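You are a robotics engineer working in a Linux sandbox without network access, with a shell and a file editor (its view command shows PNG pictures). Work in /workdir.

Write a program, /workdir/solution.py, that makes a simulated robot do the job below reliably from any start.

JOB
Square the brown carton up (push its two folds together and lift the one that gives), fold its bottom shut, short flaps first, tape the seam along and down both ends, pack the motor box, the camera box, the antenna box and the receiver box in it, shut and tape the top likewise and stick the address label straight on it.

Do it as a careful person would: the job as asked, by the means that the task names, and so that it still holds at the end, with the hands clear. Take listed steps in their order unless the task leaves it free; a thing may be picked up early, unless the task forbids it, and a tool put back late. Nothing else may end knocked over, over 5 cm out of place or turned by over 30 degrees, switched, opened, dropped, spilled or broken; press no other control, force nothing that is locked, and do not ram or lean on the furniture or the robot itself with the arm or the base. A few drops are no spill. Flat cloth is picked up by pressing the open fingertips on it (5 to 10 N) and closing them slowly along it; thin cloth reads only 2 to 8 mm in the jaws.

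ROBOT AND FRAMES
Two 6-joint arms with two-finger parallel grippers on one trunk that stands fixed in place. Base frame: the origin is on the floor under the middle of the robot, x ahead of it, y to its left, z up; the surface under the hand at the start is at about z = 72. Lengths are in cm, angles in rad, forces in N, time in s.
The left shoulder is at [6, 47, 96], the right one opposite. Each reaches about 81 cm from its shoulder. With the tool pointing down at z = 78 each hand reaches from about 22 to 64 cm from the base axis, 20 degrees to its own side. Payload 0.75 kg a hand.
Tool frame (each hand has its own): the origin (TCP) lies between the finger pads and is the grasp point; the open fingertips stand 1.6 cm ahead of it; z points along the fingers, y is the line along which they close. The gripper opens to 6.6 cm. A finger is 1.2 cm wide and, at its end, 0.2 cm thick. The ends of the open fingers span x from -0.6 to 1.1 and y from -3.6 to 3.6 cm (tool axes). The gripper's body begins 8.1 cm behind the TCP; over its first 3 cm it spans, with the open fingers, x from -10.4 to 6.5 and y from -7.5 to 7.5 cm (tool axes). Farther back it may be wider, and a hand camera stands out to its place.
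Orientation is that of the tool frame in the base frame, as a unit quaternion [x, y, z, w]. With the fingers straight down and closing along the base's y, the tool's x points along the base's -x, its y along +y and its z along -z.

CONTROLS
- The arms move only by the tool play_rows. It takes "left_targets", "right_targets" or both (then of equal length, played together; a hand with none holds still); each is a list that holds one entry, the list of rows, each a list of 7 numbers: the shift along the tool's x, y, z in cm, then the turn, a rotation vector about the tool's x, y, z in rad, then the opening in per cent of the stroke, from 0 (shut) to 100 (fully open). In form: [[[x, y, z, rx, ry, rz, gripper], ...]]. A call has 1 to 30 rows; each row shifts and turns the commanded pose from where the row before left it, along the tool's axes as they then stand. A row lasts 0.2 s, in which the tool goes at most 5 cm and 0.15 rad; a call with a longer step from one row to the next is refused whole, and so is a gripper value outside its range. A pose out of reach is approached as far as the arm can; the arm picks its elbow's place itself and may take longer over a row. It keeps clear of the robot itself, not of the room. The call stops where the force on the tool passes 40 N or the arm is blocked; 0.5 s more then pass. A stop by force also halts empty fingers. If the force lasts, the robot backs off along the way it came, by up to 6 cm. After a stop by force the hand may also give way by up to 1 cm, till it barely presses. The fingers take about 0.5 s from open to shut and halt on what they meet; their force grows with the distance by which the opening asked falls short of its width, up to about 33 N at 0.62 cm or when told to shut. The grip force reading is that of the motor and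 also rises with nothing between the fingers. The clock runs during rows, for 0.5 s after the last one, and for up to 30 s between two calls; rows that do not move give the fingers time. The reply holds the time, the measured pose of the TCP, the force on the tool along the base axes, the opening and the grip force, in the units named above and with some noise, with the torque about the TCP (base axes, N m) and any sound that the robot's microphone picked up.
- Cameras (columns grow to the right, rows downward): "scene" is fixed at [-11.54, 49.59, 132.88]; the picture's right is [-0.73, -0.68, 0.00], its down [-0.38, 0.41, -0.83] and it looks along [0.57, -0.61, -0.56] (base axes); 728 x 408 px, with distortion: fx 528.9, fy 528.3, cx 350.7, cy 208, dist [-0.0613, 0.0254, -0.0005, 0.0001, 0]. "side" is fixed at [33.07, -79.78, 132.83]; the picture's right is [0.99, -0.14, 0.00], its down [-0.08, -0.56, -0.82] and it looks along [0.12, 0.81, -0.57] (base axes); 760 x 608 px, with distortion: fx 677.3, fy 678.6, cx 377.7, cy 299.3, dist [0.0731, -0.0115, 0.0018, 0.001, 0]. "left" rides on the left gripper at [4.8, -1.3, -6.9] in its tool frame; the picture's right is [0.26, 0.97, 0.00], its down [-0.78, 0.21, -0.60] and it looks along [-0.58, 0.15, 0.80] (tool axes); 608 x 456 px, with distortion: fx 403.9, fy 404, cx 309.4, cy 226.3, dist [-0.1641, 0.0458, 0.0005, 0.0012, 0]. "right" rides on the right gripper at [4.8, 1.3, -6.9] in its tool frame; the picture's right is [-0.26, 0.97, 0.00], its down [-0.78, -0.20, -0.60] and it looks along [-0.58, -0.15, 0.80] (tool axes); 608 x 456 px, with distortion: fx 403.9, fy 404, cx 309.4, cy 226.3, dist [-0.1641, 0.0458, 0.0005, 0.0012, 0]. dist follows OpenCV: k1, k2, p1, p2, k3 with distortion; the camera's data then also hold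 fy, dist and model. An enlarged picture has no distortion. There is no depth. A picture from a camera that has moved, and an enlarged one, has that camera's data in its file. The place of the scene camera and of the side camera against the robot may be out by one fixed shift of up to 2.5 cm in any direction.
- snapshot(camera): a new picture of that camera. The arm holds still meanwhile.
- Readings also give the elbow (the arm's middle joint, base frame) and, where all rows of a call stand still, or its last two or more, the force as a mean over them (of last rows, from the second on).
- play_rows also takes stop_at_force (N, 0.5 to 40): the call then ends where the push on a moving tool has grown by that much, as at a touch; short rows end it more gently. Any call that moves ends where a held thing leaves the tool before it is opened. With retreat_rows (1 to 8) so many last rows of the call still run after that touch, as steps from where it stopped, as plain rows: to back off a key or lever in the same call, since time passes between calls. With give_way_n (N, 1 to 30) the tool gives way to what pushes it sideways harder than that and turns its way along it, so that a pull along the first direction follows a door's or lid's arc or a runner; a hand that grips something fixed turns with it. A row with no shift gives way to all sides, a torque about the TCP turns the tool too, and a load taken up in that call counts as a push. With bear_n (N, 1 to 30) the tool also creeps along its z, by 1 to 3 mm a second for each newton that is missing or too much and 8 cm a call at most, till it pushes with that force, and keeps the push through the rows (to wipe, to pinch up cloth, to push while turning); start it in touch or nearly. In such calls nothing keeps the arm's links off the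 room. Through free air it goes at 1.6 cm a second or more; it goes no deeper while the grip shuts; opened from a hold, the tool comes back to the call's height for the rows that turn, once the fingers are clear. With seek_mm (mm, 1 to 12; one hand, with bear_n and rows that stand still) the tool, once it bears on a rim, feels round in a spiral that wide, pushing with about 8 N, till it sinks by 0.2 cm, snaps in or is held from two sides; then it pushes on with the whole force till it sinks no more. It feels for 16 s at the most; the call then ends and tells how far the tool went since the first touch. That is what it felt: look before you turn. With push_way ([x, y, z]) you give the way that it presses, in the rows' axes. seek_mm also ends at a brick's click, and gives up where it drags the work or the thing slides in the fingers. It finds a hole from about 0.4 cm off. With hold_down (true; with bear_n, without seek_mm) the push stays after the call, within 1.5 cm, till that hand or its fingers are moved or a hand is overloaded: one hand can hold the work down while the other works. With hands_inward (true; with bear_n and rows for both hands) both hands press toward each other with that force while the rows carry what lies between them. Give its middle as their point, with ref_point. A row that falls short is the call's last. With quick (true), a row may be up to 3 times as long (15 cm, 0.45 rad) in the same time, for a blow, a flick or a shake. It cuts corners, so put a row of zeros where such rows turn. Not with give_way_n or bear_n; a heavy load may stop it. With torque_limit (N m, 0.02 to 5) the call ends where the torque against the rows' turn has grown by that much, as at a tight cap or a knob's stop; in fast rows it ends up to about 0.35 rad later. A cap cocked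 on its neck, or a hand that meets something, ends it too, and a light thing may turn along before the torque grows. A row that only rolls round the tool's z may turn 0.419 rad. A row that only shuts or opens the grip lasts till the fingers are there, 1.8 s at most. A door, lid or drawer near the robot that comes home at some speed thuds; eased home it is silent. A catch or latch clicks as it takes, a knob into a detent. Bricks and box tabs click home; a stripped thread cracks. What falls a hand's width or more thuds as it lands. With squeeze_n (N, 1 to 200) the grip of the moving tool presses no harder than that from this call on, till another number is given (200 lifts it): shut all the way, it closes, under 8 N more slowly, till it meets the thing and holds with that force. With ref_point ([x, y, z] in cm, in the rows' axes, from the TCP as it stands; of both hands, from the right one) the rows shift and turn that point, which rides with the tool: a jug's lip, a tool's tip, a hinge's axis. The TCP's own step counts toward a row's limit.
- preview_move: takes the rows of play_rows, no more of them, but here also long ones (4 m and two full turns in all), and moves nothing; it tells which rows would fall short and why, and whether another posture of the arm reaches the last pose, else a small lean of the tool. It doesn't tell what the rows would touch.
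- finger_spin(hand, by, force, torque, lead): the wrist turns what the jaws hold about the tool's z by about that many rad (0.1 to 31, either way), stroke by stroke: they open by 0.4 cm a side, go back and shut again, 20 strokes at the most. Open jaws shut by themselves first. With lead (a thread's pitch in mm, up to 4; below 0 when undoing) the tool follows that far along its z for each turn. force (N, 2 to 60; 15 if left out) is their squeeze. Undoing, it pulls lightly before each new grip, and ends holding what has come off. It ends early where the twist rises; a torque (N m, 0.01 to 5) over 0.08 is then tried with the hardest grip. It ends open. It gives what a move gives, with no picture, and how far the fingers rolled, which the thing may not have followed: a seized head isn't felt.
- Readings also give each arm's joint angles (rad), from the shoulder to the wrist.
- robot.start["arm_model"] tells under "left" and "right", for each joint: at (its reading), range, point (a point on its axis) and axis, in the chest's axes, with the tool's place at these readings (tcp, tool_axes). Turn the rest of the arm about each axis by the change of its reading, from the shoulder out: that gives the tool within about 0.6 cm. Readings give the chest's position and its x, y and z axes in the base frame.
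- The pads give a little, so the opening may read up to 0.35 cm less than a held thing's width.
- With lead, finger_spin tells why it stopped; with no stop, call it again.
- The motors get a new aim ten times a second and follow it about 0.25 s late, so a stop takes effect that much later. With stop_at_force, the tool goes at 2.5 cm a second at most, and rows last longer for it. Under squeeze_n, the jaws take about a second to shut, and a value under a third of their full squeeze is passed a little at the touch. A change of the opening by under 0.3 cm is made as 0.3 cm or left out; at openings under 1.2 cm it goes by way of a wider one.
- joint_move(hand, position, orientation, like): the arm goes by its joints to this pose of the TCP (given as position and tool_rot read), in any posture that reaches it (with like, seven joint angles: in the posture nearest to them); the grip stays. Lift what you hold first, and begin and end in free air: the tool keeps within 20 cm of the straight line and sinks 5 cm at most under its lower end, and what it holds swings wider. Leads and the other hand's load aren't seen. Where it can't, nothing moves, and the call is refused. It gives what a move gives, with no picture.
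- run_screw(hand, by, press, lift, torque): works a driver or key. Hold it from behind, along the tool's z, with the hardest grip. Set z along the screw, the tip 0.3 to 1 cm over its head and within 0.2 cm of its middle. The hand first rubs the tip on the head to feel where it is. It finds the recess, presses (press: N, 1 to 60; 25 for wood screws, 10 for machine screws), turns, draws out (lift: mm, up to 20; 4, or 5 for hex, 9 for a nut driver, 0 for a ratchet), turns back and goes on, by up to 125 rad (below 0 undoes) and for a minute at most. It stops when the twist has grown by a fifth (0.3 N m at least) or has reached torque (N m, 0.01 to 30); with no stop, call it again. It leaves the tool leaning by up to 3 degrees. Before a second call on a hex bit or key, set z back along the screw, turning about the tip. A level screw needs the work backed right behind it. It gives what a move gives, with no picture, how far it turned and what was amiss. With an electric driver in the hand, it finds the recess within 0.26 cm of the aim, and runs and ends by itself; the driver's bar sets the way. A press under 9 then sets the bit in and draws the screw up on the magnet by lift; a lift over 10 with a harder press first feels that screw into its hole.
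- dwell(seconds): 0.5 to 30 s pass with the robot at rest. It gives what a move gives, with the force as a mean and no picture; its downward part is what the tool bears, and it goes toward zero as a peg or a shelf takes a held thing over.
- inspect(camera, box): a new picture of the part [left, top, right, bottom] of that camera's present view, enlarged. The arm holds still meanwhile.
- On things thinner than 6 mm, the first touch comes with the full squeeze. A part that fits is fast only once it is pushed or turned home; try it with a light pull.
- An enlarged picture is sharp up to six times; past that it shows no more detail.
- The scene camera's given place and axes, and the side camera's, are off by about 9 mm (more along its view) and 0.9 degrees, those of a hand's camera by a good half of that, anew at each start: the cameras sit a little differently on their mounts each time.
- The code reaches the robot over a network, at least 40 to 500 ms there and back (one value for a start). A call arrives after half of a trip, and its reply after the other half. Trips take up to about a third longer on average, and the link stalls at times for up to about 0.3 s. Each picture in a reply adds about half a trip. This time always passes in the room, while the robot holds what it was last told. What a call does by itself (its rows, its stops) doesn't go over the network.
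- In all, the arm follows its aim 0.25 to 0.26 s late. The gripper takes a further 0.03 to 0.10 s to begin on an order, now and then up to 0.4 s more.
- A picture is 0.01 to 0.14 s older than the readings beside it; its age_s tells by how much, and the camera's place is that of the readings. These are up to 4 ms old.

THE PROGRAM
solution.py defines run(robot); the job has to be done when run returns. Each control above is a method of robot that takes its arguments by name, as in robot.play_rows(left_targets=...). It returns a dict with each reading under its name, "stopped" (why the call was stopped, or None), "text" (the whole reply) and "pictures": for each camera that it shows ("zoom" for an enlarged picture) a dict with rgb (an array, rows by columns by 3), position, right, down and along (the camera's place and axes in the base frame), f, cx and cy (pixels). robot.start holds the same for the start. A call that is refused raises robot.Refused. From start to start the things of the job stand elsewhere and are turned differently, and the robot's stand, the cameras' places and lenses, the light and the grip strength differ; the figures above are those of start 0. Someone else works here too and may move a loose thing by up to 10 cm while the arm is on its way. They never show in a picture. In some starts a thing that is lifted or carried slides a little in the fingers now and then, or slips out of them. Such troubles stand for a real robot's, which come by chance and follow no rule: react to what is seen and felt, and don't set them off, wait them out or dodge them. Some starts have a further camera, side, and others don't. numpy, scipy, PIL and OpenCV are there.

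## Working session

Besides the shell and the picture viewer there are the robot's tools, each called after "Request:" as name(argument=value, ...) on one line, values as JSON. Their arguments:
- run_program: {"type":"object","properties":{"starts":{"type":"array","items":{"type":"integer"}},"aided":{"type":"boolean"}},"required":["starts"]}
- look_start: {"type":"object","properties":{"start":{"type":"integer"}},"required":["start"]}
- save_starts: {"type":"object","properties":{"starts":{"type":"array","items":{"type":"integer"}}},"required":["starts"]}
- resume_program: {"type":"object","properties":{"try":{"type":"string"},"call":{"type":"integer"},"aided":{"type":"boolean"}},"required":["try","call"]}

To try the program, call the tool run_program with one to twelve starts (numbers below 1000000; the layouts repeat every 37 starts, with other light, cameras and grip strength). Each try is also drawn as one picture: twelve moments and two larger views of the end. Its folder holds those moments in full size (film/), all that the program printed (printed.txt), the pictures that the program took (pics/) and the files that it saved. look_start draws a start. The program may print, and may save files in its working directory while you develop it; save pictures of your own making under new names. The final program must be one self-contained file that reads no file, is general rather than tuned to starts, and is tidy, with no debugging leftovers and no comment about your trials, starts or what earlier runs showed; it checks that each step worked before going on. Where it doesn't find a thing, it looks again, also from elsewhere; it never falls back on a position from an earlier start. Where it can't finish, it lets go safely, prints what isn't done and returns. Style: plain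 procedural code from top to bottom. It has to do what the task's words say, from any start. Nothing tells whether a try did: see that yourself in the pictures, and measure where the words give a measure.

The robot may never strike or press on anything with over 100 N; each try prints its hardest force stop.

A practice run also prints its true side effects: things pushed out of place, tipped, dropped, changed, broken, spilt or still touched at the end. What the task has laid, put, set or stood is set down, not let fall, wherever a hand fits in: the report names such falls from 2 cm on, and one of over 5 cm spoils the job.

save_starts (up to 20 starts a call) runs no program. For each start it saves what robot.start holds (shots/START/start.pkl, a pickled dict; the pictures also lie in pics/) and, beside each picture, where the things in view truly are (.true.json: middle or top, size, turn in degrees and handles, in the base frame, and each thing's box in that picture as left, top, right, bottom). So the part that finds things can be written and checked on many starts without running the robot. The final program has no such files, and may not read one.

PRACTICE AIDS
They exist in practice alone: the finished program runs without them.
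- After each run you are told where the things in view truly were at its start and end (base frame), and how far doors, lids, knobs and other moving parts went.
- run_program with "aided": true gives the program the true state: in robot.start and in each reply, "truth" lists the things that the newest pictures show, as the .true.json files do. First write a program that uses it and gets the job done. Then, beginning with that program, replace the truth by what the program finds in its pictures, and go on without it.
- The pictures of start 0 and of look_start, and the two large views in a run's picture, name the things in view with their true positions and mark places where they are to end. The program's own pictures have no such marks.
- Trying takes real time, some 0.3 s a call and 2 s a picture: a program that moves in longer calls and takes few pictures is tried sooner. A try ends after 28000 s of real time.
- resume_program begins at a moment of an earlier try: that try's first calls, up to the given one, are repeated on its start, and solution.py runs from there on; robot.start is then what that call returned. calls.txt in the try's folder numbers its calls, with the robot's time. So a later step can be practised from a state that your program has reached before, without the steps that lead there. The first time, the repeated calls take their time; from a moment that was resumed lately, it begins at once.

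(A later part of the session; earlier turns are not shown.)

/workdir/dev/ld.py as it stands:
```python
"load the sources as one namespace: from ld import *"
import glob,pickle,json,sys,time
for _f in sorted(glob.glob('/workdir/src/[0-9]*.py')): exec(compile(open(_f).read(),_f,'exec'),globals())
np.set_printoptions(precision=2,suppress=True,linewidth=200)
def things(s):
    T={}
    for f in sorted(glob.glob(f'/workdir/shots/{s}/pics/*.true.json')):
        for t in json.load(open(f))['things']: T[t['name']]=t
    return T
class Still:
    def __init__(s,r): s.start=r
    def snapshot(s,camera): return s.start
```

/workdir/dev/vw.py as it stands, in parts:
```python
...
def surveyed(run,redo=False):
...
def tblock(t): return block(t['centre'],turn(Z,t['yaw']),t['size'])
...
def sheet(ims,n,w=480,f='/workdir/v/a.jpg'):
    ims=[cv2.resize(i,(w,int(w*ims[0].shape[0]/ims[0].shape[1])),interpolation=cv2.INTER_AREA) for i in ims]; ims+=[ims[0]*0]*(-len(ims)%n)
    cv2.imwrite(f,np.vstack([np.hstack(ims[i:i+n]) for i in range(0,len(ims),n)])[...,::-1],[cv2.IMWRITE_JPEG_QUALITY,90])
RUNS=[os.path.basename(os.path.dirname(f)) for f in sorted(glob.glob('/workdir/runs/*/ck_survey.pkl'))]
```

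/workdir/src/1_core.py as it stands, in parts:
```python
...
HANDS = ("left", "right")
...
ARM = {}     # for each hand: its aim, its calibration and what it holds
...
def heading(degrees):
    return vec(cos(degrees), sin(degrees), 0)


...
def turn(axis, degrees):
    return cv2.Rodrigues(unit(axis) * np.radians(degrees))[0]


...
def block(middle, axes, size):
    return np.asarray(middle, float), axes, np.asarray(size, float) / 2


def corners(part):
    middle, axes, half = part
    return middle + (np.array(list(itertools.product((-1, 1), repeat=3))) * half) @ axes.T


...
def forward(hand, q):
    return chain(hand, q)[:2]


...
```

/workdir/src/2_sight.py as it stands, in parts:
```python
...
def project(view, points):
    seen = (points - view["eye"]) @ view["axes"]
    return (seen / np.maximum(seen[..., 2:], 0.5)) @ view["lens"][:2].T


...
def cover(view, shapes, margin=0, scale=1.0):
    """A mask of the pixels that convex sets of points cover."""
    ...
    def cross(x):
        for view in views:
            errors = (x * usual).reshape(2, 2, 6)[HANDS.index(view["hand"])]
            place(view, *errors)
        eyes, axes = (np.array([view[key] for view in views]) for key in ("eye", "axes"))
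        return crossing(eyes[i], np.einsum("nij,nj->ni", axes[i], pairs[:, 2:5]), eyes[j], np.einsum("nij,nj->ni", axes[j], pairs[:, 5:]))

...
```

View /workdir/v/a.jpg

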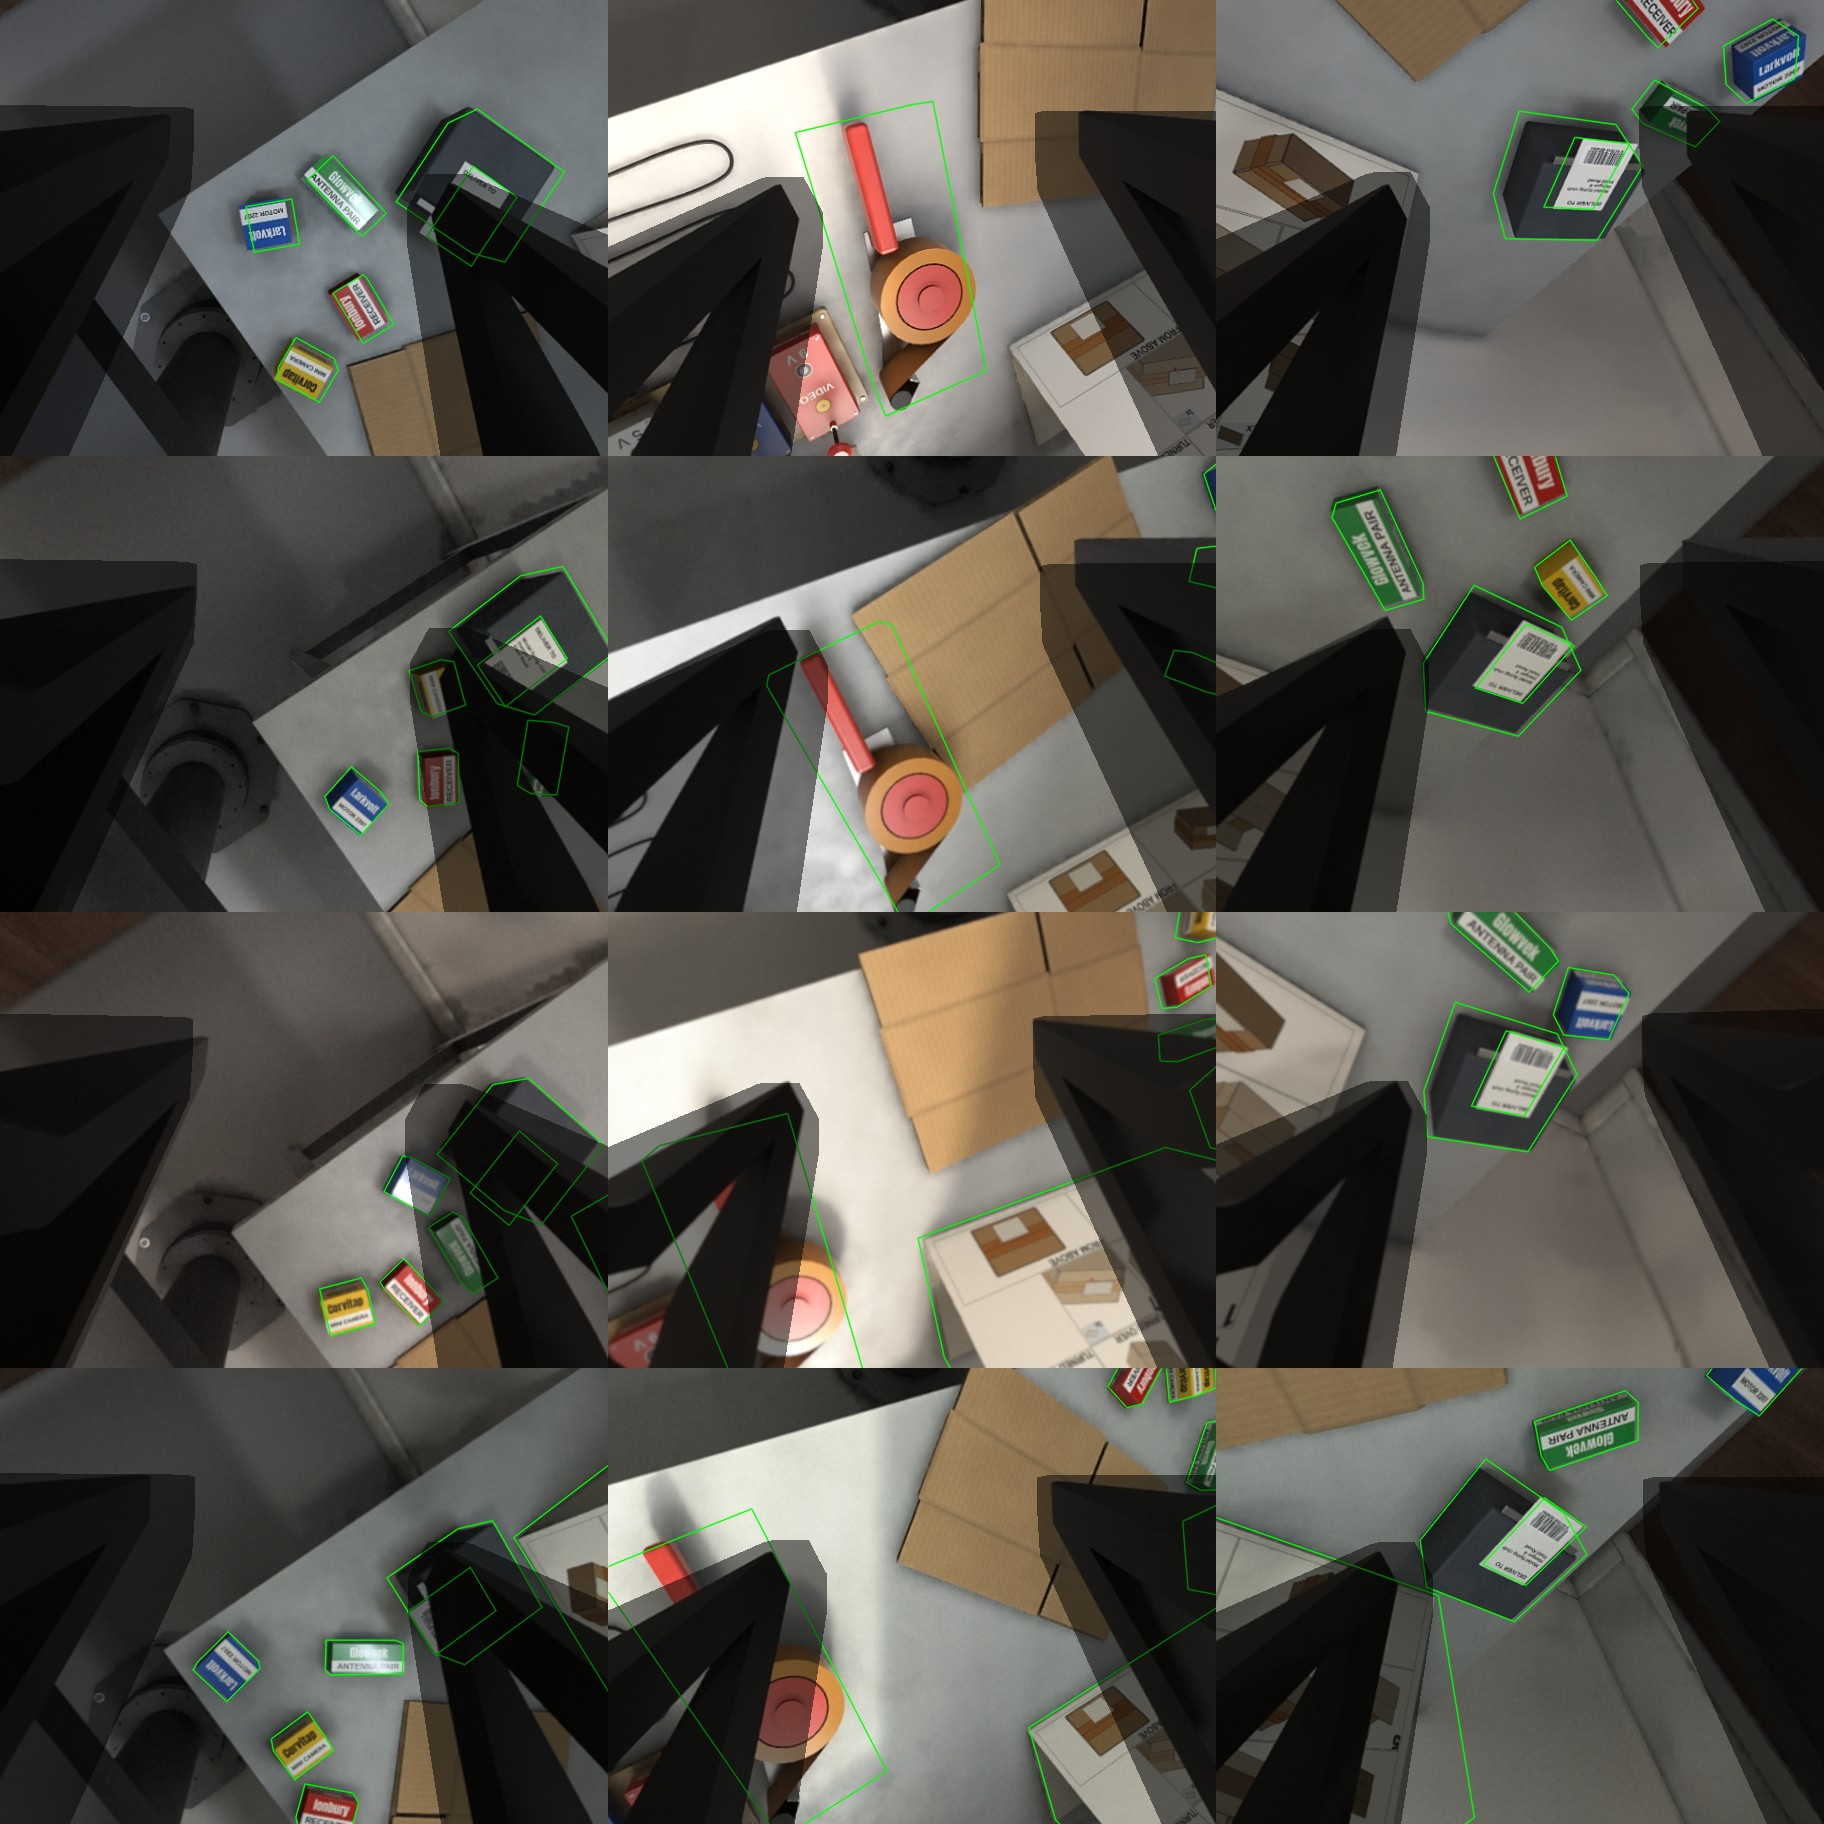

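```bash
cd /workdir/dev; cat > t2.py <<'E'
from vw import *
ims=[]; plot=np.zeros((700,700,3),'u1'); P2=lambda a,b:(int(300+a*150),int(300-b*150))
for k in np.arange(-2,2.6,0.5): cv2.line(plot,P2(k,-3),P2(k,3),(50,50,50)); cv2.line(plot,P2(-3,k),P2(3,k),(50,50,50))
cv2.line(plot,P2(0,-3),P2(0,3),(120,120,120)); cv2.line(plot,P2(-3,0),P2(3,0),(120,120,120))
rng=np.random.default_rng(0)
for r in RUNS:
    V,P,T=surveyed(r)
    for h in HANDS:
        v=V[10 if h=='left' else 11]; tip,tool=forward(h,v['read'][0]+ARM[h]['offset'])
        im=np.clip(np.median([x['rgb'] for x in V if x['hand']==h],0)*2.2,0,255).astype('u1')
        for s in (-1,1):
            pts=project(v,tip+np.array([(x,s*3.3,0) for x in (-.55,.55)])@tool.T); c=pts.mean(0).astype(int)
            crop=cv2.resize(im[c[1]-45:c[1]+45,c[0]-45:c[0]+45],None,fx=2,fy=2)
            for p in pts: cv2.circle(crop,tuple(((p-c+45)*2).astype(int)),3,(255,0,0),-1)
            ims.append(crop)
    for v in V:
        rgb=cv2.GaussianBlur(v['rgb'],(0,0),1).astype('f4')+4; L=np.log(rgb); a=L[...,0]-L[...,1]; b=L[...,2]-L[...,1]
        ok=~v['hidden']&(rgb.min(2)>60)&(rgb.max(2)<245)&(np.hypot(a,b)<0.25); a0,b0=np.median(a[ok]),np.median(b[ok]); a-=a0; b-=b0
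        def dots(m,col,n=25):
            i=np.flatnonzero(m&~v['hidden'])
            if len(i)>300:
                for j in rng.choice(i,n): cv2.circle(plot,P2(a.flat[j],b.flat[j]),0,col,-1)
        for n,col in (('motor box',(80,80,255)),('camera box',(255,255,0)),('antenna box',(0,255,0)),('receiver box',(255,0,0))):
            m,ax,hf=tblock(T[n]); dots(cover(v,[corners((m,ax,hf-.5))]),col)
        t=T['brown carton']; dots(cover(v,[corners(block(t['centre']+7.5*heading(t['yaw']),turn(Z,t['yaw']),(34,22,.1)))]),(255,160,80))
        t=T['red tape gun']; dots(cover(v,[corners(block(np.array(t['handles'][0])+1.5*Z,turn(Z,t['yaw']),(9,1,.1)))]),(255,0,255))
        dots(ok,(200,200,200),10)
sheet(ims,12,150); a=cv2.imread('/workdir/v/a.jpg'); cv2.imwrite('/workdir/v/a.jpg',np.vstack([a,np.pad(plot[...,::-1],((0,0),(0,a.shape[1]-700),(0,0)))]))
E
python3 t2.py
```

```text
(no output)
```

View /workdir/v/a.jpg

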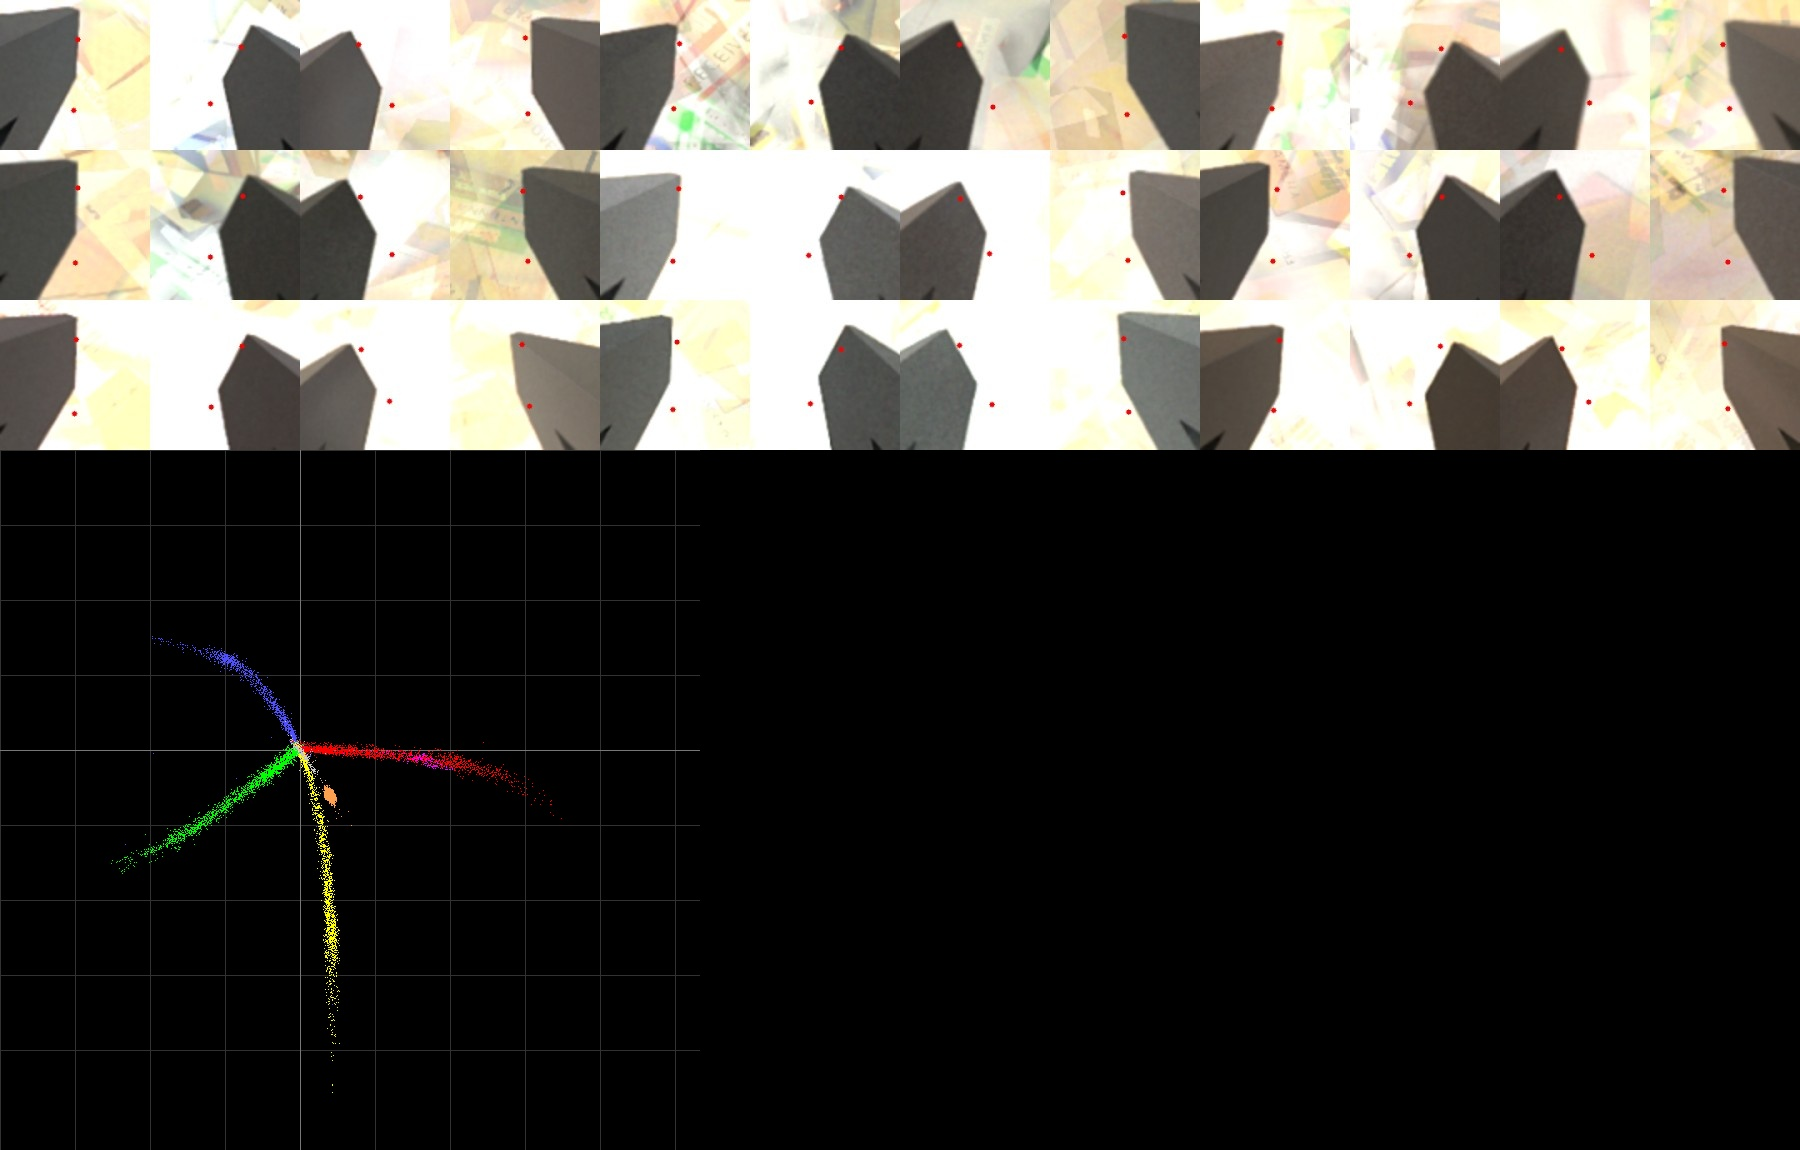

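```bash
cd /workdir/dev; cat > t3.py <<'E'
from vw import *
ims=[]
def ortho(v,o,ex,ey,w,h,s):
    i,j=np.meshgrid(np.arange(int(w*s))/s,np.arange(int(h*s))/s); q=project(v,o+i[...,None]*ex+j[...,None]*ey).astype('f4')
    return cv2.remap(v['rgb'],q[...,0],q[...,1],cv2.INTER_CUBIC)
for r in RUNS:
    V,P,T=surveyed(r); W=[]
    for v in V:
        rgb=cv2.GaussianBlur(v['rgb'],(0,0),1).astype('f4')+4; L=np.log(rgb); a=L[...,0]-L[...,1]; b=L[...,2]-L[...,1]
        ok=~v['hidden']&(rgb.min(2)>60)&(rgb.max(2)<245)&(np.hypot(a,b)<0.25); W.append((np.median(a[ok]),np.median(b[ok]),np.median(rgb[ok][:,1])))
    W=np.array(W); print(r,[ (W[k::2].mean(0).round(2),W[k::2].std(0).round(2)) for k in (0,1)],T['red tape gun']['centre'],T['red tape gun']['yaw'])
    t=T['red tape gun']; u=heading(t['yaw']); w=np.cross(Z,u); c=np.array(t['centre'])
    v=V[9]; ims.append(ortho(v,c*(1,1,0)+77.4*Z-18*u+10*w,u,-w,36,20,16))
    v=V[9]
    for nm,p in (('roll',c+3.85*u+5.4*w+2.5*Z),('hub',c+3.85*u+3*w+2.5*Z),('tape',c+11*u-3*w)):
        x,y=project(v,p).astype(int)
        if 0<=x<608 and 0<=y<456 and not v['hidden'][y,x]:
            L=np.log(v['rgb'][y,x]+4.); a,b=L[0]-L[1]-W[9,0],L[2]-L[1]-W[9,1]; print('   ',nm,v['rgb'][y,x],'hue %.0f r %.2f'%(np.degrees(np.arctan2(b,a)),np.hypot(a,b)),end='')
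    print()
for r in RUNS[:6]:
    V,P,T=surveyed(r); t=T['address label']; u=heading(t['yaw']+90); w=np.cross(Z,u); c=np.array(t['centre'])
    ims.append(ortho(V[8],c-14*u+10*w,u,-w,36,20,16))
for im in ims:
    for k in range(0,37,2): cv2.line(im,(k*16,0),(k*16,4+4*(k==18)),(0,255,0))
    for k in range(0,21,2): cv2.line(im,(0,k*16),(4+4*(k==10),k*16),(0,255,0))
sheet(ims,3,576)
E
python3 t3.py
```

```text
052_start0 [(array([ -0.04,   0.02, 136.38], dtype=float32), array([ 0.01,  0.01, 12.34], dtype=float32)), (array([  0.01,  -0.02, 134.38], dtype=float32), array([ 0.01,  0.01, 14.24], dtype=float32))] [49.9, -50.3, 74.9] -6.0
    roll [182  90  77] hue -10 r 0.66    hub [208  96  88] hue -4 r 0.72    tape [69 41 21] hue -51 r 0.72
053_start16 [(array([  0.  ,  -0.04, 120.88], dtype=float32), array([ 0.  ,  0.01, 18.49], dtype=float32)), (array([  0.01,  -0.05, 113.5 ], dtype=float32), array([0.01, 0.01, 8.08], dtype=float32))] [53.5, -54.6, 74.9] 4.0
    roll [185 125  60] hue -60 r 0.77    hub [196  86  79] hue -4 r 0.80    tape [89 59 35] hue -49 r 0.59
053_start21 [(array([  0.05,  -0.05, 134.12], dtype=float32), array([ 0.01,  0.01, 17.4 ], dtype=float32)), (array([  0.05,  -0.07, 138.75], dtype=float32), array([ 0.01,  0.01, 24.52], dtype=float32))] [53.2, -66.3, 74.9] -7.0
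    roll [231 174 121] hue -50 r 0.37    hub [244 158 148] hue 1 r 0.38
053_start25 [(array([ -0.02,  -0.03, 127.75], dtype=float32), array([ 0.01,  0.01, 15.37], dtype=float32)), (array([ -0.01,  -0.05, 119.5 ], dtype=float32), array([ 0.01,  0.01, 19.16], dtype=float32))] [48.0, -62.8, 74.9] 3.0
    roll [215 148  70] hue -61 r 0.77    hub [229 111 102] hue -3 r 0.72
053_start26 [(array([ -0.03,   0.  , 172.62], dtype=float32), array([ 0.01,  0.01, 27.39], dtype=float32)), (array([  0.01,  -0.03, 153.88], dtype=float32), array([ 0.01,  0.01, 20.4 ], dtype=float32))] [47.1, -62.3, 74.9] -2.0
    roll [250 193 132] hue -54 r 0.42    hub [253 151 140] hue -4 r 0.50
053_start32 [(array([  0.03,  -0.04, 127.  ], dtype=float32), array([ 0.01,  0.01, 12.83], dtype=float32)), (array([  0.03,  -0.03, 114.12], dtype=float32), array([ 0.01,  0.01, 23.01], dtype=float32))] [51.0, -59.4, 74.9] 14.0
    roll [192 128  64] hue -60 r 0.72    hub [209 105  98] hue -2 r 0.64    tape [90 57 38] hue -40 r 0.52
053_start4 [(array([  0.03,  -0.01, 143.25], dtype=float32), array([ 0.01,  0.01, 14.32], dtype=float32)), (array([  0.03,  -0.05, 151.88], dtype=float32), array([ 0.01,  0.01, 13.  ], dtype=float32))] [57.2, -45.6, 74.9] 0.0
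    roll [145  91  46] hue -54 r 0.71    hub [159  61  52] hue -5 r 0.89    tape [65 40 19] hue -54 r 0.71
053_start8 [(array([ -0.02,  -0.04, 146.  ], dtype=float32), array([ 0.  ,  0.01, 21.74], dtype=float32)), (array([ -0.04,  -0.04, 161.62], dtype=float32), array([0.01, 0.01, 8.32], dtype=float32))] [55.7, -57.4, 74.9] -5.0
    roll [174 130  72] hue -59 r 0.64    hub [200 104 100] hue -2 r 0.69    tape [97 64 33] hue -53 r 0.74
053_start9 [(array([  0.05,  -0.07, 134.38], dtype=float32), array([ 0.01,  0.01, 14.89], dtype=float32)), (array([  0.08,  -0.09, 143.75], dtype=float32), array([ 0.  ,  0.  , 16.39], dtype=float32))] [55.8, -48.4, 74.9] -18.0
    roll [188 114  43] hue -64 r 0.92    hub [202  74  62] hue -5 r 0.90    tape [80 45 17] hue -59 r 0.89
```

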